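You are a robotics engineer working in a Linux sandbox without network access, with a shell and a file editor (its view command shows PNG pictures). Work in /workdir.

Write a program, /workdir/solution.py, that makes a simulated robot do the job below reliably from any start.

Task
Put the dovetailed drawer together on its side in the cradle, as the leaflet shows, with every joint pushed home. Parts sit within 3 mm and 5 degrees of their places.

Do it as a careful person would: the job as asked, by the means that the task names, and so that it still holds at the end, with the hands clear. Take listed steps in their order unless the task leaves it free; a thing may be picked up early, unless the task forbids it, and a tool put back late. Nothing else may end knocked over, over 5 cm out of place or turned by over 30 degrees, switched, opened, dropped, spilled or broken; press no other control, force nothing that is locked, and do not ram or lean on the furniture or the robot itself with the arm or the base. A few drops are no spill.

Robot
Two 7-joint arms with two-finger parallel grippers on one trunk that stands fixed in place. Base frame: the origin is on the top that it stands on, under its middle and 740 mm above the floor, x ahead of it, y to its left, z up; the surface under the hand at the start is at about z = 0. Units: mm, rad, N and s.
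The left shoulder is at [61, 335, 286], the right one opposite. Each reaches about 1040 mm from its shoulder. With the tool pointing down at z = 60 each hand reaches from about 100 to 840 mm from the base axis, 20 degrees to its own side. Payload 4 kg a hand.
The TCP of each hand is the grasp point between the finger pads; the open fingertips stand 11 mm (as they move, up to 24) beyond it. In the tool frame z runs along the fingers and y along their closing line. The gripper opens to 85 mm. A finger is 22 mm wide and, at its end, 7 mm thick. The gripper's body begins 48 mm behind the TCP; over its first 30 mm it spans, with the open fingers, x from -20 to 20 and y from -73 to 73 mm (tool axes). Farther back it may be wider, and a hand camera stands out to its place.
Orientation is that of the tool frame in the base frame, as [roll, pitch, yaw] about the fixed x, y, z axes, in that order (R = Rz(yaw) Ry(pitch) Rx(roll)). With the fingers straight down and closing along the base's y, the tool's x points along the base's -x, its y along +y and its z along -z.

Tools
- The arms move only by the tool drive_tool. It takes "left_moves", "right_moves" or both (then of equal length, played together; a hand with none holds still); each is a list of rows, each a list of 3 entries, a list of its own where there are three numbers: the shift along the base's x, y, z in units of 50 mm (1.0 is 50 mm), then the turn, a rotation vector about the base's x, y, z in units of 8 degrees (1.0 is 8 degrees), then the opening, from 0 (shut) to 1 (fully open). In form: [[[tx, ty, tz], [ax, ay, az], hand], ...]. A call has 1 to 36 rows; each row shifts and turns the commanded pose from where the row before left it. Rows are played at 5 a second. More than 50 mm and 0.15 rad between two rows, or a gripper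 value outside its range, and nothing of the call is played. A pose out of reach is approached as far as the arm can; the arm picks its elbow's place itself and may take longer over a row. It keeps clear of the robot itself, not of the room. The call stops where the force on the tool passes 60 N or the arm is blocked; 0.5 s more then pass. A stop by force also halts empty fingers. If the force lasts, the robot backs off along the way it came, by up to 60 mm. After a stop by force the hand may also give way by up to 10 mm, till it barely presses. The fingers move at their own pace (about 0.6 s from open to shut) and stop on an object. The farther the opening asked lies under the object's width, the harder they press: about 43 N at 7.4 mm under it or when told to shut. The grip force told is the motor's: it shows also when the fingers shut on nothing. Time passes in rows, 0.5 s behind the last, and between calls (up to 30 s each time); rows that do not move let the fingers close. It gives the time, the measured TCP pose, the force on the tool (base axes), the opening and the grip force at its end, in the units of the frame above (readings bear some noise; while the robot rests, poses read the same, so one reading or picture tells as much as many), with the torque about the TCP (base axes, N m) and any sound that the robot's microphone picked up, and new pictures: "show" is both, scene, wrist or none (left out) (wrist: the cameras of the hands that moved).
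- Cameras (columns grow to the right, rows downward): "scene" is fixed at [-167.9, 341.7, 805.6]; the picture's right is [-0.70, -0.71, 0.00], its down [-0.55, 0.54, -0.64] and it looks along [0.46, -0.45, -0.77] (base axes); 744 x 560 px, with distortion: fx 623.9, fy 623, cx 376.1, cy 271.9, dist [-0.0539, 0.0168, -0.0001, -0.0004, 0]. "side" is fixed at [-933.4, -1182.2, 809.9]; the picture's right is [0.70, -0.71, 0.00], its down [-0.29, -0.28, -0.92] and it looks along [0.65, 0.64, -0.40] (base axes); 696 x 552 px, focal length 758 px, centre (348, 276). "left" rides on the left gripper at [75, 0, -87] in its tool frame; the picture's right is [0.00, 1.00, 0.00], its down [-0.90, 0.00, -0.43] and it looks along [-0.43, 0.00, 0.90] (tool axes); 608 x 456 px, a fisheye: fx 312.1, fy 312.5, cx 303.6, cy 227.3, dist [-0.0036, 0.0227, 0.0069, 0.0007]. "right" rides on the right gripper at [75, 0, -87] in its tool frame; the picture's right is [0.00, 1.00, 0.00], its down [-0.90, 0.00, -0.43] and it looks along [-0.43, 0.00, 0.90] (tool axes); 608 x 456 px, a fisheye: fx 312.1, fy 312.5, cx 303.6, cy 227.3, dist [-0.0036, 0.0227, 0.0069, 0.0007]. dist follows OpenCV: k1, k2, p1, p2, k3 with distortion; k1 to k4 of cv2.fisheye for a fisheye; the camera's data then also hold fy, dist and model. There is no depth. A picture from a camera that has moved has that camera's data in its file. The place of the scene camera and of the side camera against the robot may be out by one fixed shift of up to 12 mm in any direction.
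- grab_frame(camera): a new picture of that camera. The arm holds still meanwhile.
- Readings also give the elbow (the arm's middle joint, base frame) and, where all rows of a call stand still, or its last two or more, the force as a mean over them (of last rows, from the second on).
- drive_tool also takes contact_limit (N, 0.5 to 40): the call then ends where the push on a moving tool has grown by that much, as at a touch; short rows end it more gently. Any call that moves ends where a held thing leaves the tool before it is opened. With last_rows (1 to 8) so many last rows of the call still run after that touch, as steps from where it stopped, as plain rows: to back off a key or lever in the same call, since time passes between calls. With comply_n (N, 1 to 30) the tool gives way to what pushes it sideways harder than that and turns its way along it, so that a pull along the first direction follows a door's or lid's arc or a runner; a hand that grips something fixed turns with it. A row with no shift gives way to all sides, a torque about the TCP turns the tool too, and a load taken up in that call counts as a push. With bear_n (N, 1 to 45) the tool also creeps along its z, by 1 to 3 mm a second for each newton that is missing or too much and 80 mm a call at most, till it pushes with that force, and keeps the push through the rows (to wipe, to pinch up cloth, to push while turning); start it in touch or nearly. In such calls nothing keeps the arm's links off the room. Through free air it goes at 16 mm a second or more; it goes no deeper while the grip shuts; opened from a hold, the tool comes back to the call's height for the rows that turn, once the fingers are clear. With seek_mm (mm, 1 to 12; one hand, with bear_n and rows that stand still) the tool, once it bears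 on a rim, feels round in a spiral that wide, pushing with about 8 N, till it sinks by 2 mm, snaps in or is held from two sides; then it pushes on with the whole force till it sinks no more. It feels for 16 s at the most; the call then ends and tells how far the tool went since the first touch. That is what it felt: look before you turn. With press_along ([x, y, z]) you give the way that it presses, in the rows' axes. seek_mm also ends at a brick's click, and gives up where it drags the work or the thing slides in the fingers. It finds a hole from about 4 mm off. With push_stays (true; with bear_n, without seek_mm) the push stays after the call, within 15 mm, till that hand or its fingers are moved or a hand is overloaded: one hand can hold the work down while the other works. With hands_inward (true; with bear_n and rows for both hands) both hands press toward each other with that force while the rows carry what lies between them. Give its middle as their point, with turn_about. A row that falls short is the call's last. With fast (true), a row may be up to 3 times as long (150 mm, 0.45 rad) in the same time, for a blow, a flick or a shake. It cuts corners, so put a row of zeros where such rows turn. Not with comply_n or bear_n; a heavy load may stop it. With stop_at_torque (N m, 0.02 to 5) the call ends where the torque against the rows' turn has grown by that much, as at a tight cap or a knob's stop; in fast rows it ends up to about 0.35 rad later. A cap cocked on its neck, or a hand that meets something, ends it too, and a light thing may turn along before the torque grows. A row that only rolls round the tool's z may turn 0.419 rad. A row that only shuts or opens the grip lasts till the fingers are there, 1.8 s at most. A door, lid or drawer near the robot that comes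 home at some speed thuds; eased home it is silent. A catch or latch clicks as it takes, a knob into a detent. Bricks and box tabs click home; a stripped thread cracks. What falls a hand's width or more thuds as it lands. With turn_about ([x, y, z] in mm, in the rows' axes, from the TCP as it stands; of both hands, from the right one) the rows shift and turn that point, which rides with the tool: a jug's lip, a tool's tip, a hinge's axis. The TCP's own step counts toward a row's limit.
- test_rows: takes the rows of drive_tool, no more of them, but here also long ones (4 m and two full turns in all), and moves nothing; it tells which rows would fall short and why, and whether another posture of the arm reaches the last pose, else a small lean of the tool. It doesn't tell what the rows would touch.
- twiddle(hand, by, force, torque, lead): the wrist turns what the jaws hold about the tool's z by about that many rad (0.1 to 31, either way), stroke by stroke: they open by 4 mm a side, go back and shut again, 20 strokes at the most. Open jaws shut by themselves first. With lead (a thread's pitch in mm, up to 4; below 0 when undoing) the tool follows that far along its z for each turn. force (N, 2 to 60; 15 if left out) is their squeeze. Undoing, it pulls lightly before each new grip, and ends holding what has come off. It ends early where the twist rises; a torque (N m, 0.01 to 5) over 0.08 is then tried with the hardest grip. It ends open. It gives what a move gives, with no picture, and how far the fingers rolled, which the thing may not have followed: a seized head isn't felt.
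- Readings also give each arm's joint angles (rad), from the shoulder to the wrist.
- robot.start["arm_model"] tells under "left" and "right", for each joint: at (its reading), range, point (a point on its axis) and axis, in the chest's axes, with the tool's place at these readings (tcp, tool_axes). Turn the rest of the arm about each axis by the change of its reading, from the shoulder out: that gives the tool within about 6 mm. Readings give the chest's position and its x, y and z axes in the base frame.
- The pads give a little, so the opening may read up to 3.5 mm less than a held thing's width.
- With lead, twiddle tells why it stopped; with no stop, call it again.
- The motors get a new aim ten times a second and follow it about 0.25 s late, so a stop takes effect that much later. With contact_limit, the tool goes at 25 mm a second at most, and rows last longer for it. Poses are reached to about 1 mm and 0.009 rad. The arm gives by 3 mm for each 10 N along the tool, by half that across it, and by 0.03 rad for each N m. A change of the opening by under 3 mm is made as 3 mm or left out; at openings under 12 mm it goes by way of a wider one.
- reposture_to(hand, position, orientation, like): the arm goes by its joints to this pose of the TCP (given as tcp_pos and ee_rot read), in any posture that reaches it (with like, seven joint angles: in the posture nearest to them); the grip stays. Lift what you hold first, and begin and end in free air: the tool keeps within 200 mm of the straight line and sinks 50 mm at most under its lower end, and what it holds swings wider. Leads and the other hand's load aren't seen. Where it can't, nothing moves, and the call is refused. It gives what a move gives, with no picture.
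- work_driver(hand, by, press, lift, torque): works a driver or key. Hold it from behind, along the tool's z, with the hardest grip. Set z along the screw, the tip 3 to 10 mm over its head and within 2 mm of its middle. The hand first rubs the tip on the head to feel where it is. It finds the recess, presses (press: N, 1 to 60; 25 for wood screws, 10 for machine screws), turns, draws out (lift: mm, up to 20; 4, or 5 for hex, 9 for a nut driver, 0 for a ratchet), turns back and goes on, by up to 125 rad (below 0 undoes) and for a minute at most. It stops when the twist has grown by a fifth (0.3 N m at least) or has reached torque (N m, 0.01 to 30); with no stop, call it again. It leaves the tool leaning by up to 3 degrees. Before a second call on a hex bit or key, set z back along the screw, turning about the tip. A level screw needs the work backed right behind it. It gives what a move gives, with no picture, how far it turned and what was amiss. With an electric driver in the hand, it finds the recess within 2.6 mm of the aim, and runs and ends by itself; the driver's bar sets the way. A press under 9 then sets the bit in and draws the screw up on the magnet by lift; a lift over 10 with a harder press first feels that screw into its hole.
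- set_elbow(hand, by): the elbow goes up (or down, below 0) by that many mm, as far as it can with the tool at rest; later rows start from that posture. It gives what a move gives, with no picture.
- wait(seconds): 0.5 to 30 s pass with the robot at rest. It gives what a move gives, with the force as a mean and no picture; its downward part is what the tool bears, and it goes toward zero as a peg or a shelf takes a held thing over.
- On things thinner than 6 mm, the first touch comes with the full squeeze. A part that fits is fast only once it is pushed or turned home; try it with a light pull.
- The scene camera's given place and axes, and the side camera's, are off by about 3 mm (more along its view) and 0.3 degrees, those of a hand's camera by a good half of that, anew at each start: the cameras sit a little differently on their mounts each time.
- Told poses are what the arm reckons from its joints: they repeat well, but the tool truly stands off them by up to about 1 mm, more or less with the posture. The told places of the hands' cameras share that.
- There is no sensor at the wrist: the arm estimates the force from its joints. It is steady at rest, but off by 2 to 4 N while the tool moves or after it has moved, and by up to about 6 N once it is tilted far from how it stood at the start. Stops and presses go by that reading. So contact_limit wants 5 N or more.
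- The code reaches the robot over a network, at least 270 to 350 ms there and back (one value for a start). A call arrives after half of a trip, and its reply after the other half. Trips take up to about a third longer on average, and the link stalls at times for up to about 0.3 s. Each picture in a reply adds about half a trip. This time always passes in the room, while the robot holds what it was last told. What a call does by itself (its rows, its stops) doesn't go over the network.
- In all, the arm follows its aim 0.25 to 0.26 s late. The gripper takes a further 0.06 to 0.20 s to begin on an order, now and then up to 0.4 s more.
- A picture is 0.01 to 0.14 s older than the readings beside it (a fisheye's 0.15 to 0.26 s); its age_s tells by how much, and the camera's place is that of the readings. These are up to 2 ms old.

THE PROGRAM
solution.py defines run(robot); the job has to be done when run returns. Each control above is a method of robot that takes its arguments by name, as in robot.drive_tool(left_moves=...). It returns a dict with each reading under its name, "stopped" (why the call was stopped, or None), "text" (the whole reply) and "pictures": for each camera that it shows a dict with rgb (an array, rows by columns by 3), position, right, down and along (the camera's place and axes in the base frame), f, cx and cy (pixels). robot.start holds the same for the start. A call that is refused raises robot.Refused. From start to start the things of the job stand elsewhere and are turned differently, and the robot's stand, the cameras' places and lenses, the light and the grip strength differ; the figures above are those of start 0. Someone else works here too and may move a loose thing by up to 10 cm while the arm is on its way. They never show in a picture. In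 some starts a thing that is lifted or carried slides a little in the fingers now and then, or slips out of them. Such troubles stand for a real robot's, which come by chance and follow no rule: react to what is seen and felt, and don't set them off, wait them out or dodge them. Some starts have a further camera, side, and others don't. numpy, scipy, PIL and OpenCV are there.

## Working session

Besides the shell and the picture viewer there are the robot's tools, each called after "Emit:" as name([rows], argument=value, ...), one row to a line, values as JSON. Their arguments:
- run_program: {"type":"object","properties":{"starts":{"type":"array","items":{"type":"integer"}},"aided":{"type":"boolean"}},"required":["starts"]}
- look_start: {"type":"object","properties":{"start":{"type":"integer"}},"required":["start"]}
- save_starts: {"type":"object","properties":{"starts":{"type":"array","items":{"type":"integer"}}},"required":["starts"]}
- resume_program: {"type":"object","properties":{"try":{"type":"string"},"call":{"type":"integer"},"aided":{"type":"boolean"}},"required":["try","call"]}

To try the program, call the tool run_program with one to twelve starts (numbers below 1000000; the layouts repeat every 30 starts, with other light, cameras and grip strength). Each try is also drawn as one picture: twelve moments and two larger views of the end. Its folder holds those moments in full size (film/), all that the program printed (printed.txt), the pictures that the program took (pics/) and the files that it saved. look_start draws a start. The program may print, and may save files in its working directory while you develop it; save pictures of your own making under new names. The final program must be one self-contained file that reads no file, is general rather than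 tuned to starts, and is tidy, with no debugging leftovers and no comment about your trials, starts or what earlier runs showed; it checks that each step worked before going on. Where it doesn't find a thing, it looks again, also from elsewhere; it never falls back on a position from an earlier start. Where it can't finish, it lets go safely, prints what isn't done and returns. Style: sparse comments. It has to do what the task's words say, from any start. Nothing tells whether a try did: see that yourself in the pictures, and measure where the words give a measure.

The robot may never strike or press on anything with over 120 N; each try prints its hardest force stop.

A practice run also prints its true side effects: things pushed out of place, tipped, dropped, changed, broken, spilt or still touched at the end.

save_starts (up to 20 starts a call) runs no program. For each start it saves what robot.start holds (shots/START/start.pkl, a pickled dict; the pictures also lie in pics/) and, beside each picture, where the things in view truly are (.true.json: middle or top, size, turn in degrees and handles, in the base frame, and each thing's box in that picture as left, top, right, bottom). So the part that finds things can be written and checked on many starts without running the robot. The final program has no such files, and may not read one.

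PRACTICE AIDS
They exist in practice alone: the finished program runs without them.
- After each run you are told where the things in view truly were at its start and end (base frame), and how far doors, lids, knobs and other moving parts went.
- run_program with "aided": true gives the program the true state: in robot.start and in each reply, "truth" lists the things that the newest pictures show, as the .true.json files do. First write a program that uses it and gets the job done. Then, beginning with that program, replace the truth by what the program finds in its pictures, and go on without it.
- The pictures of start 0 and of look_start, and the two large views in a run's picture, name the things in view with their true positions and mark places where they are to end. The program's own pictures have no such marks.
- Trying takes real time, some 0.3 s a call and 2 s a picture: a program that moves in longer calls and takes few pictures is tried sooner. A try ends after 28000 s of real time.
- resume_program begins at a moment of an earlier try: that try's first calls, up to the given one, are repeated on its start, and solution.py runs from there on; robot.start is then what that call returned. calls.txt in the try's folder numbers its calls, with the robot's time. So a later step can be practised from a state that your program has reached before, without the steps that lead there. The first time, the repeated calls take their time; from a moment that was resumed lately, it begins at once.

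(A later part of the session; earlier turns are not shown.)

```bash
cd /workdir; cat src/e_find.py src/f_plan.py
```

```text
# ---------------------------------------------------------------- finding things

# Colours against the grey top, as rows of log brightness, log red/green and log green/blue.
COLOURS = {
    "grey": [(-3.0, 0.02, 0.0), (-0.3, 0.0, -0.01), (0.15, -0.01, -0.02)],
    "white": [(0.3, -0.04, -0.07), (0.6, -0.05, -0.1)],
    "maple": [(-1.1, 0.21, 0.35), (-0.4, 0.15, 0.3), (0.0, 0.1, 0.23), (0.3, 0.03, 0.12), (0.5, 0.0, 0.04)],
    "beech": [(-1.7, 0.36, 0.5), (-0.8, 0.3, 0.42), (-0.3, 0.23, 0.3), (0.0, 0.17, 0.21), (0.25, 0.12, 0.14)],
    "walnut": [(-2.2, 0.45, 0.36), (-1.1, 0.31, 0.22), (-0.6, 0.22, 0.13), (-0.25, 0.15, 0.04)],
    "cherry": [(-1.7, 0.59, 0.44), (-1.0, 0.55, 0.41), (-0.4, 0.41, 0.28), (0.15, 0.24, 0.15)],
}
WOOD = ("maple", "beech", "walnut", "cherry")
KNOB = (0, 20, 0), np.array([5, 3.1, 5]), ("maple", "beech")
SURE, GOOD, FAIR, POOR = 0.76, 0.62, 0.48, 0.28
REACH = np.array([(40, -640), (560, 440)], float)
HALF_TURNS = [pose(R=np.diag(d)) for d in ((1, 1, 1), (1, -1, -1), (-1, 1, -1), (-1, -1, 1))]
COMPASS = np.arange(24) * 15 * DEG
ATTITUDES = np.array([np.eye(3), turn(90 * DEG * X), turn(90 * DEG * Y)])


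def outline_mask(view, solid, T):
    """Half-size mask of where a solid at T (camera frame) stands in the picture."""
    mask = np.zeros(view.size[::-1] // 2, np.uint8)
    for corners, hull in zip(solid.pieces, solid.hulls):
        P = apply(T, np.vstack([corners, corners[hull.simplices].mean(1)]))
        if P[:, 2].min() > 5:
            cv2.fillConvexPoly(mask, cv2.convexHull(np.round(view.project(P) / 2).astype(np.int32)), 1)
    return cv2.dilate(mask, np.ones((3, 3), np.uint8)) > 0


def colour_shares(view):
    """Half-size maps of how likely each pixel is of each colour; all zero where the hand hides the view."""
    if view.shares is None:
        rgb = cv2.resize(view.rgb, None, fx=0.5, fy=0.5, interpolation=cv2.INTER_AREA)
        logs = np.log(rgb + 3)
        colour = np.dstack([logs[..., 1], logs[..., 0] - logs[..., 1], logs[..., 1] - logs[..., 2]])
        uv = np.dstack(np.meshgrid(*[2 * np.arange(n) + 0.5 for n in view.size // 2]))
        seen = view.shows(uv, 0) & ~outline_mask(view, *view.hand)
        camera = inv(view.from_base)
        rays = view.rays(uv) @ camera[:3, :3].T
        ground = camera[:2, 3] - rays[..., :2] * camera[2, 3] / np.minimum(rays[..., 2:], -0.01)
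        on_top = seen & ((ground > REACH[0]) & (ground < REACH[1] - 100)).all(-1)
        pixels = colour[on_top if on_top.sum() > 3000 else seen]
        top = np.array([5.0, 0.04, 0.1])
        for width in (0.14, 0.1, 0.06, 0.06):
            apart = np.linalg.norm((pixels - top) * (0.15, 1, 0.7), axis=1)
            top = np.median(pixels[apart <= max(width, np.quantile(apart, 0.05))], axis=0)
        light, red, yellow = np.moveaxis(colour - top, 2, 0)
        likely = {}
        for name, rows in COLOURS.items():
            at, reds, yellows = np.array(rows).T
            wide = (1 if name in WOOD else 0.7) * (1 + 0.5 * np.maximum(0, -light))
            far = (((red - np.interp(light, at, reds)) / 0.035) ** 2 + ((yellow - np.interp(light, at, yellows)) / 0.055) ** 2) \
                / wide ** 2 + ((light - np.clip(light, at[0], at[-1])) / 0.15) ** 2
            likely[name] = (1 + far / 8) ** -5
        total = sum(likely.values()) + 1e-9
        # burnt-out pixels have lost most of their hue: they are pale wood or paper
        burnt = np.clip((rgb[..., 1] - 238) / 10, 0, 1)
        pale = np.interp(rgb[..., 1] - rgb[..., 2], (0, 25), (0.55, 1))
        view.shares = {name: (seen * ((1 - burnt) * p / total + burnt * {"maple": pale, "white": 1 - pale}.get(name, 0))).astype(np.float32)
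                       for name, p in likely.items()}
    return view.shares


def skin(centre, half, step):
    """Points on a box's faces, with normals as long as the area that each stands for."""
    points, normals = [], []
    counts = np.ceil(2 * np.asarray(half) / step).astype(int)
    for axis, sign in itertools.product(range(3), (1, -1)):
        lines = [h * ((2 * np.arange(n) + 1) / n - 1) for h, n in zip(half, counts)]
        lines[axis] = [sign * half[axis]]
        P = box(*lines)
        points.append(P + centre)
        normals.append(np.tile(sign * np.eye(3)[axis] * 4 * np.prod(half) / half[axis] / len(P), (len(P), 1)))
    return np.vstack(points), np.vstack(normals)


class Thing:
    """paint lists boxes (centre, half sizes, colours) that make up its coarse look; alike are
    the half turns that leave it unchanged, unlike those that only its details tell apart."""

    def __init__(self, name, shape, paint, alike=(0,), unlike=(0,), home=None, entry=0):
        self.name, self.shape, self.paint, self.home, self.entry = name, shape, paint, home, entry
        self.alike, self.unlike = [HALF_TURNS[i] for i in alike], [HALF_TURNS[i] for i in unlike]
        self.half = np.array(paint[0][1], float)
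        self.bounds = np.vstack([box(*np.c_[np.subtract(c, h), np.add(c, h)]) for c, h, _ in paint])
        self.body = Solid(np.split(self.bounds, len(paint)))
        self.core = skin(paint[0][0], np.maximum(0.1, self.half - 4), 8)[0]
        self.colours = {c for _, _, colours in paint for c in colours}
        self.loose, self.pose, self.fitted, self.askew = home is not None, None, False, False


class Search:
    """Looks for the poses at which a thing's coarse look covers the most pixels of its colour."""

    def __init__(self, thing, views, known):
        self.thing, self.views, self.rng = thing, views, np.random.default_rng(0)
        self.maps = []
        for view in views:
            shares = colour_shares(view)
            claims = [(other.colours, outline_mask(view, other.body, view.from_base @ other.pose)) for other in known]
            covered = sum((mask for _, mask in claims), np.zeros(shares["grey"].shape)) > 0
            maps = []
            for _, _, colours in thing.paint:
                worth = 0
                for colour, share in shares.items():
                    claimed = sum((mask for own, mask in claims if colour in own), np.zeros(share.shape)) > 0
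                    gain = np.where(claimed, 0.15, 1) * colours[colour] if colour in colours else \
                        np.where(covered, 0.1, 1) * (-1 if colour == "grey" else -0.3)
                    worth = worth + gain * share
                maps.append(np.pad(worth.astype(np.float32), 1))
            self.maps.append(maps)

    def worth(self, k, patch, P):
        uv = np.clip((self.views[k].project(P) + 0.5) / 2 + 1, 0, self.views[k].size // 2 + 1).astype(int)
        return self.maps[k][patch][uv[..., 1], uv[..., 0]]

    def score(self, p, R, step):
        total = np.zeros(len(p))
        for patch, (centre, half, _) in enumerate(self.thing.paint):
            points, normals = (a.astype(np.float32) for a in skin(centre, half, step))
            for k, view in enumerate(self.views):
                at = apply(view.from_base, p).astype(np.float32)
                near = np.flatnonzero(view.shows(view.project(at), -80))
                turned = (view.from_base[:3, :3] @ R[near]).astype(np.float32).transpose(0, 2, 1)
                P = points @ turned + at[near, None]
                area = np.maximum(0, -((normals @ turned) * P).sum(2)) / (P * P).sum(2) ** 1.5
                total[near] += (area * self.worth(k, patch, P)).sum(1) * view.focal.prod()
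        return total

    def settle(self, p, R, rise):
        low = (R[:, 2] @ self.thing.bounds.T).min(1)
        p[:, :2] = np.clip(p[:, :2], *REACH)
        p[:, 2] = np.clip(p[:, 2], -low, rise - low)
        return p, R

    def scatter(self, count, attitudes, rise):
        R = attitudes[self.rng.integers(len(attitudes), size=12 * count)]
        p, R = self.settle(np.c_[self.rng.uniform(*REACH, (len(R), 2)), np.zeros(len(R))], R, 0)
        p[:, 2] += np.maximum(0, self.rng.uniform(-rise, rise, len(p))) * (rise > 40)
        worths = np.array([self.worth(k, 0, apply(view.from_base, p)) for k, view in enumerate(self.views)])
        chance = np.maximum(0, worths.sum(0) / ((worths != 0).sum(0) + 0.5)) ** 2 + 1e-4
        pick = self.rng.choice(len(p), count, p=chance / chance.sum())
        return p[pick], Rotation.from_rotvec(np.outer(self.rng.uniform(0, 2 * np.pi, count), Z)).as_matrix() @ R[pick]

    def distinct(self, p, R, scores, count):
        ends = np.hstack([p, (np.abs(R) * self.thing.half).reshape(-1, 9)])
        chosen, left = [], np.argsort(-scores)
        while len(left) and len(chosen) < count:
            chosen.append(left[0])
            left = left[np.linalg.norm(ends[left] - ends[left[0]], axis=1) > 22]
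        return p[chosen], R[chosen], scores[chosen]

    def best(self, attitudes, lean, rise, count=3, brood=14):
        size = self.thing.half.max()
        p, R = self.scatter(4000, attitudes, rise)
        scores = self.score(p, R, size / 2)
        for keep, spread, step in ((30, 12, size / 3), (12, 6, size / 5), (6, 3, size / 9), (count + 1, 1.5, size / 12)):
            p, R, _ = self.distinct(p, R, scores, keep)
            scores = self.score(p, R, step)
            for _ in range(8):
                shape = (len(p) * brood, 6)
                noise = self.rng.normal(size=shape) * self.rng.choice([0, 0, 0.5, 1.2, 3], shape) * spread
                Q = R.repeat(brood, 0)
                turns = Rotation.from_rotvec(noise[:, 3:] * (lean, lean, 1) / (size + 20)).as_matrix()
                q, Q = self.settle(p.repeat(brood, 0) + (Q @ noise[:, :3, None])[..., 0], turns @ Q, rise)
                tried = self.score(q, Q, step).reshape(-1, brood)
                better = np.flatnonzero(tried.max(1) > scores)
                pick = brood * better + tried.argmax(1)[better]
                p[better], R[better], scores[better] = q[pick], Q[pick], tried.max(1)[better]
        p, R, scores = self.distinct(p, R, scores, count)
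        return [pose(a, b) for a, b, s in zip(p, R, scores) if s > max(0, 0.3 * scores[0])]


def supported(thing, T, known, shift, tilt):
    """The pose and its spread, given that a board on its edge has that edge level, on the top or in a slot."""
    if not thing.loose:
        return T, [shift, shift, 1, 0.003, 0.003, tilt]
    spread = [shift] * 3 + [tilt] * 3
    thin, *others = np.argsort(thing.half)
    edge, post = sorted(others, key=lambda axis: abs(T[2, axis]))
    if abs(T[2, edge]) < 0.07 and abs(T[2, post]) > 0.9:
        normal = np.cross(T[:3, edge], T[:3, post])
        T, spread[3 + thin] = pose(T[:3, 3], turn(-np.arctan(T[2, edge] / T[2, post]) * normal) @ T[:3, :3]), 0.003
        slotted = thing.shape is PANEL or any(k.shape is BLOCK and (np.abs(apply(inv(k.pose), T[:3, 3])) < k.half)[:2].all()
                                              for k in known)
        gap = apply(T, thing.shape.corners)[:, 2].min() - SLOT_FLOOR * slotted
        if abs(gap) < 6:
            T, spread[post] = shifted(T, -gap * Z), 0.3
    return T, spread


def fit_pose(thing, T, views, known, spread, pivot=np.eye(4), start=np.zeros(6)):
    """Fits a thing's edges near the pose T; the fit also gets the pose, and how much of it has the thing's colour."""
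    def placed(x):
        return T @ pivot @ twist(x) @ inv(pivot)

    def layout(x):
        at, slack = placed(x), np.r_[0, 0, x[6:]].reshape(-1, 2)
        return [(view, thing.shape, pose([*off, 0]) @ view.from_base @ at, hidden)
                for view, hidden, off in zip(views, blockers, slack)]

    blockers = [[view.hand] + [(k.body, view.from_base @ k.pose) for k in known] for view in views]
    slack = np.repeat([view.slack for view in views[1:]], 2)
    fit = Fit(layout, np.r_[spread, slack], (5, 3.5, 2.5, 1.8, 1.2, 1.0), np.r_[start, 0 * slack])
    fit.pose = placed(fit.x)
    sights = [(view, S, hidden) for view, _, S, hidden in layout(fit.x)]
    right, seen = colour_match(*thing.paint[0][:2], thing.colours, sights)
    fit.colour = right / (seen + 1)
    if thing.shape is FRONT:
        right, seen = colour_match(*KNOB, [(view, S, hidden + [(thing.body, S)]) for view, S, hidden in sights])
        fit.evidence += 0.25 * (2 * right - seen)
    points = apply(fit.pose, thing.core)
    buried = np.min([points[:, 2]] + [k.shape.gaps(apply(inv(k.pose), points)) for k in known], axis=0) < -1.5
    fit.merit = fit.quality * min(1, fit.colour / (0.7 if thing.loose else 0.5)) * max(0, 1 - 1.5 * buried.mean())
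    fit.layout = layout
    return fit


def refine(thing, T, views, known, shift=5.0, tilt=0.1):
    T, spread = supported(thing, T, known, shift, tilt)
    return fit_pose(thing, T, views, known, spread)


def colour_match(centre, half, colours, sights):
    """How much of a box's skin is seen in its colours, and how much is seen at all."""
    points, normals = skin(centre, half, 6)
    right = seen = 0
    for view, T, blockers in sights:
        P = apply(T, points)
        facing = -(normals @ T[:3, :3].T * unit(P)).sum(1)
        keep = (facing > 0) & view.shows(view.project(P))
        for solid, S in blockers:
            keep &= solid.entry(inv(S)[:3, 3], apply(inv(S), P)) > 1
        u, v = (view.project(P[keep]) / 2).astype(int).T
        shares = colour_shares(view)
        right += sum(shares[colour][v, u] for colour in colours) @ facing[keep]
        seen += sum(share[v, u] for share in shares.values()) @ facing[keep]
    return right, seen


def best_views(T, views, count):
    def cost(view):
        P = apply(view.from_base, T[:3, 3])
        solid, S = view.hand
        hidden = not view.shows(view.project(P), 15) or solid.entry(inv(S)[:3, 3], apply(inv(S), P[None]))[0] < 1
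        return np.linalg.norm(P) + 1000 * hidden
    return sorted(views, key=cost)[:count]


def rests(thing, T):
    """Whether a thing stays at this pose on the bare top."""
    corners = apply(T, thing.shape.corners)
    feet = corners[corners[:, 2] < 4, :2] - T[:2, 3]
    return (feet @ [np.cos(COMPASS), np.sin(COMPASS)]).max(0, initial=-9).min() > -2


def polish(thing, fit, views, known, hops, flips=True):
    """Tries the other ways round in all views, and starts the fit again from poses nearby while it is poor."""
    rng, near = np.random.default_rng(0), best_views(fit.pose, views, 4)
    for hop in range(hops + 1):
        if flips and thing.unlike[1:] and (hop in (0, hops) or fit.merit > SURE):
            ways = [refine(thing, fit.pose @ flip, views, known) for flip in thing.unlike]
            best = max(ways, key=lambda f: f.evidence + 12 * (f.pose[2, 2] > 0.9) + 60 * rests(thing, f.pose))
            fit = fit if best is ways[0] else refine(thing, best.pose, near, known)
        if fit.merit > SURE or hop == hops:
            return fit
        nudge = rng.normal(size=6) * rng.choice([0, 1], 6) * (7, 7, 7, 0.08, 0.08, 0.08)
        other = refine(thing, fit.pose @ twist(nudge * (1 if thing.loose else np.array([1, 1, 0, 0, 0, 1]))), near, known)
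        if other.merit > fit.merit + 0.05 * (fit.merit > FAIR):
            fit = other


def locate(thing, views, known, guess=None):
    """The best fit of a thing: under the pose that it fell from, else as it usually stands, else lying in any way."""
    search, best = Search(thing, views, known), None
    stances = [(ATTITUDES[:1], 0, 10), (ATTITUDES, 0, 10), (ATTITUDES, 1, 32), (ATTITUDES, 1, 70), (ATTITUDES, 1, 150)]
    rounds = (search.best(*stance) for stance in (stances if thing.loose else [(ATTITUDES[:1], 0, 0)] * 3))
    if guess is not None:
        rounds = itertools.chain([[shifted(guess, -drop * Z) for drop in range(0, 40, 5)]], rounds)
    for poses in rounds:
        fits = [refine(thing, T, best_views(T, views, 4), known) for T in poses]
        for fit in sorted(fits, key=lambda f: -f.merit)[:2]:
            if fit.merit > 0.15:
                fit = polish(thing, fit, views, known, 8)
                best = fit if best is None or fit.merit > best.merit else best
                if best.merit > GOOD:
                    return best
    return best


def make_things():
    """Everything to be found, large things first; homes are in the lower side's frame."""
    board = (HALF_WIDTH, BOARD / 2, INNER_HEIGHT / 2 + 8)
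    middle, end, every, o = BOARD / 2 + INNER_HEIGHT / 2, HALF_LENGTH - BOARD / 2 + 0.5, (0, 1, 2, 3), (0, 0, 0)
    maple, beech, pale = {"maple": 1, "beech": 0.2}, {"beech": 1}, {"maple": 1, "beech": 1}
    plate = [((0, y, -10), (47, 8, 4), {"walnut": 3, "cherry": 2}) for y in (-116, 116)]
    things = [
        Thing("cradle", CRADLE, [((0, 0, -5), (44, 108, 7), pale), ((0, 0, 4), (27, 85, 2), maple)] + plate, unlike=(0, 3)),
        Thing("slotted block", BLOCK, [(o, (100, 37.5, 15), beech)]),
        Thing("bottom", PANEL, [(o, (2, 85, 51), pale)], alike=every, home=pose([19, 0, middle - 0.3]), entry=112),
        Thing("panel block", PANEL_BLOCK, [(o, (27.5, 60, 15), beech)]),
        *[Thing(name + " divider", DIVIDER, [(o, (22, 4, 52), {"cherry": 1})], alike=every,
                home=pose([-6.6, y, middle - 0.6]), entry=GROOVE_DEPTH) for name, y in (("first", HOUSING), ("second", -HOUSING))],
        Thing("upper side", UPPER, [(o, (HALF_WIDTH, HALF_LENGTH - 2, BOARD / 2), maple)], unlike=every,
              home=pose([0, 0, 2 * middle]), entry=PIN_LENGTH),
        Thing("back", BACK, [(o, board, maple)], unlike=every, home=pose([0, -end, middle]), entry=PIN_LENGTH),
        Thing("front", FRONT, [(o, board, {"walnut": 1})], unlike=every, home=pose([0, end, middle]), entry=PIN_LENGTH),
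        Thing("board rest", REST, [((0, 0, -3.5), (58, 7, 3.5), beech)] + [((x, 0, 0), (7, 34, 7), beech) for x in (-65, 65)])]
    return {thing.name: thing for thing in things}


# ---------------------------------------------------------------- choosing grasps

def column(x, y, radius, top):
    return prism([(x + radius * np.cos(t), y + radius * np.sin(t)) for t in np.arange(10) * np.pi / 5], (0, top))


STAND = Shape([box((-60, 72), (-45, 45), (0, 105)), column(0, 0, 26, 450),
               column(61, 335, 55, 340), column(61, -335, 55, 340)], step=8)
HEADROOM, TALL = 31, 280


@functools.lru_cache(maxsize=None)
def hand_solid(width):
    return Solid(hand_pieces(width) + WRIST_PIECES)


class Grasp:
    """A way to hold a part: hold is its pose in the tool's frame, span its thickness between the pads;
    a part that is taken askew may roll to a narrower one."""

    def __init__(self, hold, span, narrowest, cost):
        self.hold, self.span, self.least, self.cost = hold, span, narrowest - 3.6, cost
        self.opening = int(min(85, span + 22))


def grasps(part, T):
    """The ways to hold a part that lies at T, with the tool coming from above."""
    R, corners = T[:3, :3], apply(T, part.shape.corners if part.shape is not FRONT else BACK.corners)
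    thin, wide, long = R.T[np.argsort(part.half)]
    frames = [(thin, long, 0), (thin, wide, 0), (wide, long, 0)]
    if abs(long[2]) < 0.6 and min(abs(thin[2]), abs(wide[2])) > 0.2:
        frames.append((unit(np.cross(long, Z)), long, 3))
    for (closing, along, skew), sign in itertools.product(frames + [(wide, thin, 0)], (1, -1)):
        down = sign * np.cross(closing, along)
        span, length, depth = (np.ptp(corners @ axis) for axis in (closing, along, down))
        by_edges = part.shape is UPPER and depth < 20
        if span > 70 or down[2] > (0.1 if by_edges else -0.5):
            continue
        across = (corners @ closing).max() - span / 2 - T[:3, 3] @ closing
        top = (corners @ down).min() - T[:3, 3] @ down
        pad = pad_pieces(span)[0] * (1, 0, 1)
        room = max(0, length / 2 - 14)
        bites = [depth - 2] if skew else [min(33, depth - 1.5)]
        if by_edges:
            bites += [depth + 4, depth + 10]
        offsets = np.linspace(-room, room, 7) if room > 20 and not skew else [0]
        for tilt, side, offset, bite in itertools.product(np.arange(-60, 61, 15) * DEG, (1, -1), offsets, bites):
            z = turn(tilt * closing) @ down
            axes = np.array([np.cross(side * closing, z), side * closing, z]).T
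            if z[2] < -0.45 and not (skew and abs(tilt) > 0.3):
                tip = (pad @ axes.T @ down).max()
                tool = pose(T[:3, 3] + across * closing + offset * along + (top + bite - tip) * down, axes)
                tool[2, 3] += np.clip(1.5 - apply(tool, np.vstack(pad_pieces(span)))[:, 2].min(), 0, 2.5)
                cost = skew + 3 * (span > 20) + max(0, 22 - bite) * (0.1 + 0.15 * abs(tilt))
                yield Grasp(inv(tool) @ T, span, 2 * part.half.min() if skew else span, cost)


class Planner:
    """Rates tool poses by how well they keep off the things around."""

    def __init__(self, part, things, doubt):
        self.leeway = 85 + 20 * doubt
        self.solids = [(STAND, np.eye(4))] + [(t.shape, t.pose) for t in things]
        self.points = np.vstack([apply(T, shape.points[::2]) for shape, T in self.solids])
        outline = ConvexHull(np.vstack([self.points[:, :2], apply(part.pose, part.bounds)[:, :2]])).equations
        self.far_side = outline[outline[:, 0] > 0.5]

    def cost(self, tool, *widths):
        """Infinite where the hand, at one of these openings, would touch something on its last way in."""
        if tool[2, 2] > -0.45 or widths[1:] and self.cost(tool, *widths[1:]) == np.inf:
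            return np.inf
        hand = hand_solid(int(widths[0]))
        corners = apply(tool, hand.corners)
        if corners[:, 2].min() < 0.8:
            return np.inf
        P = apply(inv(tool), self.points)
        P = P[(np.abs(P[:, :2]) < 110).all(1) & (P[:, 2] < 45)]
        gap = min(hand.gaps(np.vstack([P, P + 25 * Z])).min(initial=30), *[
            shape.gaps(apply(inv(T), corners)).min() for shape, T in self.solids if len(shape.pieces) < 8])
        # what stands beyond the things that were found is unknown, and may be tall
        outside = (corners[corners[:, 2] < TALL, :2] @ self.far_side[:, :2].T + self.far_side[:, 2]).max(initial=0)
        lean = np.arccos(min(1, -tool[2, 2]))
        return np.inf if gap < 1.5 or outside > self.leeway else 4 / gap + max(0, outside - 50) / 20 + 2 * lean ** 2 + 0.3 * (1 + tool[0, 0])


def fits_in_hand(part, grasp):
    P = apply(grasp.hold, np.vstack([part.shape.points[::3], part.shape.corners]))
    return hand_solid(int(grasp.span) + 12).gaps(P).min() > 1.5 and \
        hand_solid(grasp.opening).gaps(np.vstack([P, P + 12 * Z, P + 24 * Z])).min() > 1.5


def suits_fitting(part, grasp):
    """Parts go in held from above, and those that stand on edge by their faces."""
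    return abs(grasp.hold[2, 2]) > 0.85 and (grasp.span < 20 or part.shape is UPPER)


class Floor:
    """Knows how far each place on the top is from anything that stands there."""

    def __init__(self, views, things):
        self.origin, self.step = np.array([70.0, -520.0]), 8
        cells = np.dstack(np.meshgrid(np.arange(55), np.arange(110), [0], indexing="ij")) * float(self.step) + (*self.origin, 0)
        bare = np.zeros(cells.shape[:2], bool)
        for view in views:
            uv = view.project(apply(view.from_base, cells))
            bare |= view.shows(uv) & (sample(colour_shares(view)["grey"], uv / 2) > 0.6)
        for solid, T in [(STAND, np.eye(4))] + [(t.body, t.pose) for t in things]:
            for piece in solid.pieces:
                edges = ConvexHull(apply(T, piece)[:, :2]).equations
                bare &= (cells[..., :2] @ edges[:, :2].T + edges[:, 2]).max(-1) > 0
        self.room = self.step * ndimage.distance_transform_edt(np.pad(bare, 1))[1:-1, 1:-1]
        self.spots = cells[::3, ::3].reshape(-1, 3)

    def places(self, part, R, count=4):
        """The roomiest places for a part that is turned by R, each with a cost."""
        corners = part.shape.corners @ R.T
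        outline = skin((0, 0, 0), part.half, 25)[0] @ R.T
        cells = ((self.spots[:, None] + outline)[..., :2] - self.origin) / self.step
        room = ndimage.map_coordinates(self.room, np.moveaxis(cells, 2, 0), order=1).min(1)
        costs = 60 / np.clip(room, 1, 70) + np.linalg.norm((self.spots[:, :2] - (290, 0)) * (2, 1), axis=1) / 300
        # a board's faces are best seen when they look to the sides
        costs, chosen = costs + abs(R[0, 1]), []
        for k in np.argsort(costs):
            if room[k] > 14 and len(chosen) < count and all(np.linalg.norm(self.spots[k] - self.spots[j]) > 70 for j in chosen):
                chosen.append(k)
        return [(costs[k], pose(self.spots[k] - corners[:, 2].min() * Z, R)) for k in chosen]
```

```bash
cd /workdir; sed -n 1,330p src/g_job.py
```

```text
# ---------------------------------------------------------------- the job

ORDER = ("front", "back", "bottom", "first divider", "second divider", "upper side")
RAILS = Solid(cradle_pieces())
LOOKOUTS = {"right": [(410, -360), (410, -110), (230, -130), (230, -430)],
            "left": [(410, 300), (410, 80), (230, 60), (230, 250)]}
PARKING = {"left": pose([300, 450, 360], DOWN), "right": pose([300, -520, 360], DOWN)}
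DRAWER_TOP = 129
PATIENCE = 24
# how far a fitted part may shift and turn about its foot
PLAYS = {FRONT: (0.3, 0.6, 0.2, 0.01, 0.003, 0.008), BACK: (0.3, 0.6, 0.2, 0.01, 0.003, 0.008),
         PANEL: (0.3, 0.5, 0.2, 0.002, 0.004, 0.002), DIVIDER: (1.5, 0.25, 0.2, 0.003, 0.003, 0.006),
         UPPER: (0.5, 1, 0.5, 0.005, 0.005, 0.004)}
# how far along x and y a part is swayed when it stands on something short of its seat
SWEEPS = {FRONT: (0.3, 0.6), BACK: (0.3, 0.6), PANEL: (1.1, 0), DIVIDER: (0, 0.9), UPPER: (0.8, 0.8)}


class Job:
    def __init__(self, robot):
        self.hands = [Hand(robot, "right"), Hand(robot, "left")]
        self.things = make_things()
        self.cradle, self.parts = self.things["cradle"], [self.things[name] for name in ORDER]
        self.views, self.sights, self.frame = [], [], None
        self.rng, self.doubt = np.random.default_rng(0), 0

    def known(self, *but):
        held = [hand.load for hand in self.hands]
        return [t for t in self.things.values() if t.pose is not None and t not in but and t not in held]

    def fitted(self):
        return [part for part in self.parts if part.fitted]

    # ---- getting about

    @staticmethod
    def bulk(load=None, hold=None):
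        """Corners of the hand and its load, in the tool's frame."""
        points = hand_solid(85).corners
        return np.vstack([points, apply(hold, load.bounds)]) if load else points

    def skyline(self):
        return max([DRAWER_TOP] + [apply(t.pose, t.bounds)[:, 2].max() for t in self.known()])

    def raised(self, tool, bulk, extra=0):
        """The pose above, at which the hand and its load pass over everything."""
        return shifted(tool, max(0, self.skyline() + HEADROOM + extra - apply(tool, bulk)[:, 2].min()) * Z)

    def sweeps_clear(self, hand, start, end, bulk):
        swept = np.array([apply(hand.arm.tool_at(q), bulk) for q in np.linspace(start, end, 16)])
        low = swept[swept[..., 2] < TALL]
        return swept[..., 2].min() > self.skyline() + 9 and STAND.gaps(swept.reshape(-1, 3)).min() > 8 and \
            low[:, 0].max(initial=0) < max(swept[[0, -1], :, 0].max(), 400) + 15

    def cross(self, hand, goal, *then):
        """Gets above the goal, or gives the rows that do; None if there is no way."""
        bulk = self.bulk(hand.load, hand.hold)
        for extra in (0, 45, 90, 135):
            start, end = (self.raised(T, bulk, extra) for T in (hand.aim, goal))
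            joints = hand.arm.posture([end, goal, *then])[1]
            if joints is None:
                return None
            if np.abs(joints - hand.joints).max() < 0.45:
                return hand.path(hand.aim, start) + [start] + hand.path(start, end) + [end]
            short = start[2, 3] > hand.aim[2, 3] + 1 and hand.play(hand.path(hand.aim, start))
            if self.sweeps_clear(hand, hand.joints, joints, bulk) and hand.swing(end, joints):
                note("swing", hand.name, extra=extra, t=hand.reply["time_s"])
                return [end]
            if short:
                break
        return None

    def travel(self, hand, goal, *then, show=None):
        """Up, across and down to the goal, in a posture that suits the poses to come; False if out of reach."""
        for other in self.hands:
            if other is not hand and goal is not PARKING[hand.name]:
                self.park(other)
        joints, way = hand.arm.posture([goal, *then])[1], self.cross(hand, goal, *then)
        for share in () if joints is None else (0.5, 0.25, 0.75):
            if way is None:
                spin = spin_of(hand.arm.tool_at(hand.joints + share * (joints - hand.joints))[:3, :3] @ DOWN)
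                y = hand.aim[1, 3] + share * (goal[1, 3] - hand.aim[1, 3])
                note("via", hand.name, share=share, y=y, spin=spin)
                self.drive(hand, self.cross(hand, pose([300, 0.7 * y + 0.3 * hand.arm.shoulder[1], 250], turn(spin * Z) @ DOWN)) or [])
                way = self.cross(hand, goal, *then)
        arrived = bool(way) and self.drive(hand, way + hand.path(way[-1], goal) + [goal], show)
        if not arrived:
            hand.arm.barred += then
        return arrived

    @staticmethod
    def drive(hand, poses, show=None):
        """False if the poses are out of reach."""
        stopped = hand.play(poses, show)
        if stopped and stopped != OUT_OF_REACH:
            raise Setback(f"the {hand.name} hand was stopped on its way: {stopped}")
        return not stopped or close(hand.tool, poses[-1], 4, 0.03)

    def rise(self, hand):
        goal = self.raised(hand.aim, self.bulk(hand.load, hand.hold))
        if goal[2, 3] > hand.aim[2, 3] + 1:
            hand.move(goal, pace=20, rest=0)

    def park(self, hand):
        spot = PARKING[hand.name]
        if not (close(hand.aim, spot, 20, 0.5) or self.travel(hand, spot)):
            hand.move(shifted(hand.aim, 80 * unit((spot - hand.aim)[:3, 3])), pace=10, contact_limit=8)
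            self.travel(hand, spot)

    def nearest_hand(self, point):
        return min(self.hands, key=lambda hand: np.linalg.norm((hand.tool[:3, 3] + hand.arm.shoulder) / 2 - point))

    def look_from(self, hand, spot):
        self.rise(hand)
        hand.opening = 1
        for yaw in (0, -0.4, 0.4, -0.8, 0.8):
            if self.travel(hand, pose(spot, turn(yaw * Z) @ DOWN), show="wrist"):
                return [hand.view()]
        return []

    def look_round(self, point):
        hand = min(self.hands, key=lambda h: np.linalg.norm(h.arm.shoulder - point))
        return [view for x, y in point[:2] + [(0, -120), (70, 0), (0, 120)]
                for view in self.look_from(hand, [np.clip(x, 230, 430), y, 220])]

    # ---- finding

    def survey(self, lost=None, last=None):
        """Looks over the whole top, and closely round where a thing was lost; finds all that has moved or is missing."""
        dx, dy = self.rng.uniform((-40, -40), (10, 40)) if self.views else (0, 0)
        self.views = [view for hand in self.hands for x, y in LOOKOUTS[hand.name]
                      for view in self.look_from(hand, [x + dx, y + dy, 330])]
        if last is not None:
            self.views += self.look_round(last[:3, 3] + (dx, dy, 0))
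        for thing in self.known(self.cradle, *self.fitted()):
            if not self.follow(thing, self.views, flips=False):
                thing.pose = None
        for thing in self.things.values():
            if thing.pose is None:
                self.accept(thing, locate(thing, self.views, self.known(), last if thing is lost else None))

    def accept(self, thing, fit):
        if fit is None or fit.merit < (GOOD if thing is self.cradle else FAIR if thing.loose else 0.3):
            return False
        thing.pose = fit.pose
        return True

    def follow(self, thing, views, flips=True):
        """Updates a thing's pose if these views show it near where it was."""
        known = self.known(thing)
        fit = refine(thing, thing.pose, best_views(thing.pose, views, 4), known, 4, 0.05)
        return self.accept(thing, polish(thing, fit, views, known, 4, flips))

    def find(self, thing):
        last, thing.pose = thing.pose, None
        for _ in range(3):
            self.survey(thing, last)
            if thing.pose is not None:
                return
        raise Setback(f"the {thing.name} is nowhere to be seen")

    # ---- checking

    def examine(self, part, views):
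        """Fits a part as it may stand in its joints: at home, too high, leaning or too far out."""
        spread = np.multiply(PLAYS[part.shape], (1.5, 1.5, 0, 1, 1, 1)) + (0, 0, 5, 0.08 * (part.shape is not PANEL), 0, 0)
        starts = [(0, rise, 0) for rise in (0, GROOVE_DEPTH, PIN_LENGTH) if rise <= part.entry]
        starts += [(0, 0, lean) for lean in (-0.2, -0.13, -0.06, 0.06, 0.13, 0.2) if part.half[1] < 50]
        starts += [(out, 0, 0) for out in (-4, -8) if part.shape is DIVIDER]
        home, known, foot = self.frame @ part.home, self.known(part), pose(-part.half[2] * Z)
        fit = max((fit_pose(part, home, views, known, spread, foot, (out, 0, rise, lean, 0, 0)) for out, rise, lean in starts),
                  key=lambda f: f.evidence)
        for flip in part.unlike[1:]:
            turned = fit_pose(part, fit.pose @ flip, views, known, PLAYS[part.shape])
            if turned.evidence > fit.evidence + 40:
                fit.pose, fit.merit = turned.pose, 0
        return fit

    def review(self):
        """Looks into the drawer from its open side, and notes which parts stand askew or are out of their joints."""
        if not self.fitted() or self.strays():
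            return
        centre, upper = self.cradle.pose[:3, 3], self.parts[-1]
        hand = self.nearest_hand(centre)
        views = [view for dy in (-45, 45) for view in self.look_from(hand, [centre[0] - 50, centre[1] + dy, 210])]
        if len(views) < 2:
            raise Setback("the drawer can't be looked into")
        fit = fit_pose(self.cradle, self.cradle.pose, views, self.known(self.cradle), [1.5, 1.5, 0.7, 0.002, 0.002, 0.004])
        views[1].from_base, views[1].slack = shifted(views[1].from_base, [*fit.x[6:], 0]), 0.1
        self.frame, covered = fit.pose, self.parts[2:5] if upper.fitted else []
        for part in self.fitted():
            part.pose = self.frame @ part.home
        for part in [p for p in self.fitted() if p not in covered]:
            fit = self.examine(part, views)
            out, rise, lean = -fit.x[0], fit.x[2], abs(fit.x[3])
            part.pose, part.askew = fit.pose, (lean > 2 * DEG or out > 2) and part.half[1] < 50
            part.fitted = fit.merit > FAIR and rise + lean * HALF_LENGTH * (part is upper) < (1 if part.shape is PANEL else 2.2)
            note("review", part.name, fit=fit, layout=fit.layout, off=fit.x[:6], ok=part.fitted, leans=part.askew)
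            if not part.fitted:
                print(f"The {part.name} isn't home.")
        upper.fitted = upper.fitted and all(p.fitted and not p.askew for p in self.parts)

    def straighten(self, part):
        """Shuts the fingers gently round the place where a board should stand, and slides it in if it sticks out."""
        print(f"The {part.name} stands askew; setting it right.")
        goal = self.frame @ part.home @ pose((part.half[2] - 6) * Z, DOWN)
        hand, span = self.nearest_hand(goal[:3, 3]), 2 * part.half[1]
        opening = 46 if part.shape is DIVIDER else 66
        self.rise(hand)
        hand.opening = opening / 85
        if not self.travel(hand, shifted(goal, 45 * Z), goal) or hand.move(goal, pace=5, contact_limit=7):
            raise Setback(f"the fingers can't get round the {part.name}")
        for width in np.arange(opening, span - 5, -5):
            hand.grip(width)
        out = (inv(part.pose) @ self.frame @ part.home)[0, 3]
        if out > 2:
            hand.move(shifted(hand.aim, (out - 0.6) * self.frame[:3, 0]), pace=1, contact_limit=7)
        self.release(hand, span)

    # ---- planning

    @staticmethod
    def takes(part, start, planner):
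        """The grasps that are free with the part at this pose, with their costs."""
        found = [(g.cost + planner.cost(start @ inv(g.hold), g.opening, g.span), g) for g in grasps(part, start)]
        return [(cost, g) for cost, g in found if cost < np.inf and fits_in_hand(part, g)]

    def strain(self, hand, part, grasp, start, goal):
        """How awkward the arm's postures are at both ends of a move, and how far its joints turn between them."""
        start, end = (T @ inv(grasp.hold) for T in (start, goal))
        bulk, approach = self.bulk(part, grasp.hold), start @ pose(-100 * Z)
        placing, after = hand.arm.posture([self.raised(end, bulk, 45), end])
        taking, before = (0, hand.joints) if hand.load or after is None else \
            hand.arm.posture([self.raised(start, bulk, 45), self.raised(approach, self.bulk(), 45), approach, start])
        if before is None or after is None:
            return np.inf
        return taking + placing + 0.5 * np.abs(after - before).max() + np.linalg.norm(hand.arm.shoulder - start[:3, 3]) / 500

    def ways(self, part, start, takes, goals, planner, hands):
        """Yields a hand, a grasp and a goal for each goal that can be reached, cheapest first."""
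        queue, served = [], set()
        takes, goals = ([(cost + self.doubt * self.rng.random(), item) for cost, item in items] for items in (takes, goals))
        for (i, (taking, grasp)), (j, (placing, goal)) in itertools.product(enumerate(takes), enumerate(goals)):
            tool = goal @ inv(grasp.hold)
            lever = np.linalg.norm((tool - goal)[:2, 3]) + 2 * max(0, (goal - tool)[2, 3])
            heapq.heappush(queue, (taking + placing + 1.5 * planner.cost(tool, grasp.span + 10, grasp.span) + lever / 25, i, j, -1))
        while queue and queue[0][0] < np.inf:
            cost, i, j, k = heapq.heappop(queue)
            grasp, goal = takes[i][1], goals[j][1]
            if j not in served and k < 0:
                for k, hand in enumerate(hands):
                    heapq.heappush(queue, (cost - 1 + self.strain(hand, part, grasp, start, goal), i, j, k))
            elif j not in served:
                served.add(j)
                yield hands[k], grasp, goal

    def resting_places(self, part):
        """Lists of places to leave a part at: turned as it goes in, tipped over, and lying as it does now."""
        if part.shape is PANEL:
            block = self.things["panel block"]
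            slots = [] if block.pose is None else [pose([*block.pose[:2, 3], SLOT_FLOOR + 52], block.pose[:3, :3])]
            return [[(0, slot @ flip) for slot in slots for flip in part.alike]]
        floor = Floor(self.views, self.known(part))
        upright = [flip[:3, :3] for flip in part.alike if flip[0, 0] > 0]
        tipped = [turn(90 * DEG * axis) for axis in ((X, -X) if part.shape is UPPER else (X, Y, -Y))]
        return [[place for R in attitudes for yaw in COMPASS[::2] for place in floor.places(part, turn(yaw * Z) @ R)]
                for attitudes in (upright, tipped, [part.pose[:3, :3]])]

    def way_home(self, part, start, takes, planner):
        """A move into the drawer; the front and the back are stood up first, so that their grooves can be seen."""
        if part.shape in (FRONT, BACK) and start[2, 2] < 0.8:
            return None
        homes = [(0, self.cradle.pose @ part.home @ flip) for flip in part.alike]
        return next(self.ways(part, start, [t for t in takes if suits_fitting(part, t[1])], homes, planner, self.hands), None)

    def way_on(self, part, start, takes, planner, stages, hands):
        """A move to a resting place from which the part can go home, if need be by way of earlier stages."""
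        for stage, goals in enumerate(stages):
            for way in itertools.islice(self.ways(part, start, takes, goals, planner, hands), 8):
                then = part, way[2], self.takes(part, way[2], planner), planner
                if rests(part, way[2]) and (self.way_home(*then) or self.way_on(*then, stages[:stage], self.hands)):
                    return way
        return None

    def way_aside(self, part, takes, planner, hands):
        """A move to a resting place: one that leads home, or else any that may open a new way."""
        state, stages = (part, part.pose, takes, planner), self.resting_places(part)
        return self.way_on(*state, stages, hands) or next(self.ways(*state[:3], sum(stages, []), planner, hands), None)

    def carry(self, part, fit=True):
        """Fits a part if it can be held the right way for that, or else sets it down elsewhere for a better hold."""
        planner = Planner(part, self.known(part), self.doubt)
        takes = self.takes(part, part.pose, planner)
        direct = fit and self.way_home(part, part.pose, takes, planner)
        way = direct or self.way_aside(part, takes, planner, self.hands)
        if not way:
            raise Setback(f"there is no way to take hold of the {part.name}", part)
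        hand, grasp, goal = way
        note("plan", part.name, hand=hand.name, span=grasp.span, direct=bool(direct), start=twist_of(part.pose @ inv(grasp.hold) @ pose(R=DOWN)), end=twist_of(goal @ inv(grasp.hold) @ pose(R=DOWN)))
        self.pick(hand, part, grasp)
        if direct:
            self.insert(hand, part, goal)
        else:
            self.lift(hand)
            self.set_down(hand, part, goal)

    def put_away(self, hand):
        part = hand.load
        part.pose = hand.tool @ hand.hold
        held = Grasp(hand.hold, hand.grasp.span, 0, 0)
        way = self.way_aside(part, [(0, held)], Planner(part, self.known(part), self.doubt), [hand])
        if not way:
            raise Setback(f"there is no place to put the {part.name}")
        self.set_down(hand, part, way[2])

    # ---- handling

    def pick(self, hand, part, grasp):
        self.rise(hand)
        hand.opening, views = grasp.opening / 85, []
        for back in (100, 50):
            before, goal = part.pose, part.pose @ inv(grasp.hold) @ pose(-back * Z)
            if views:
                hand.move(goal, rest=2, show="wrist")
            elif not self.travel(hand, goal, goal @ pose(back * Z), show="wrist"):
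                raise Setback(f"the {part.name} is out of reach", part)
            views.append(hand.view())
            seen = self.follow(part, views, flips=False)
            note("approach", part.name, off=twist_of(inv(before) @ part.pose))
```

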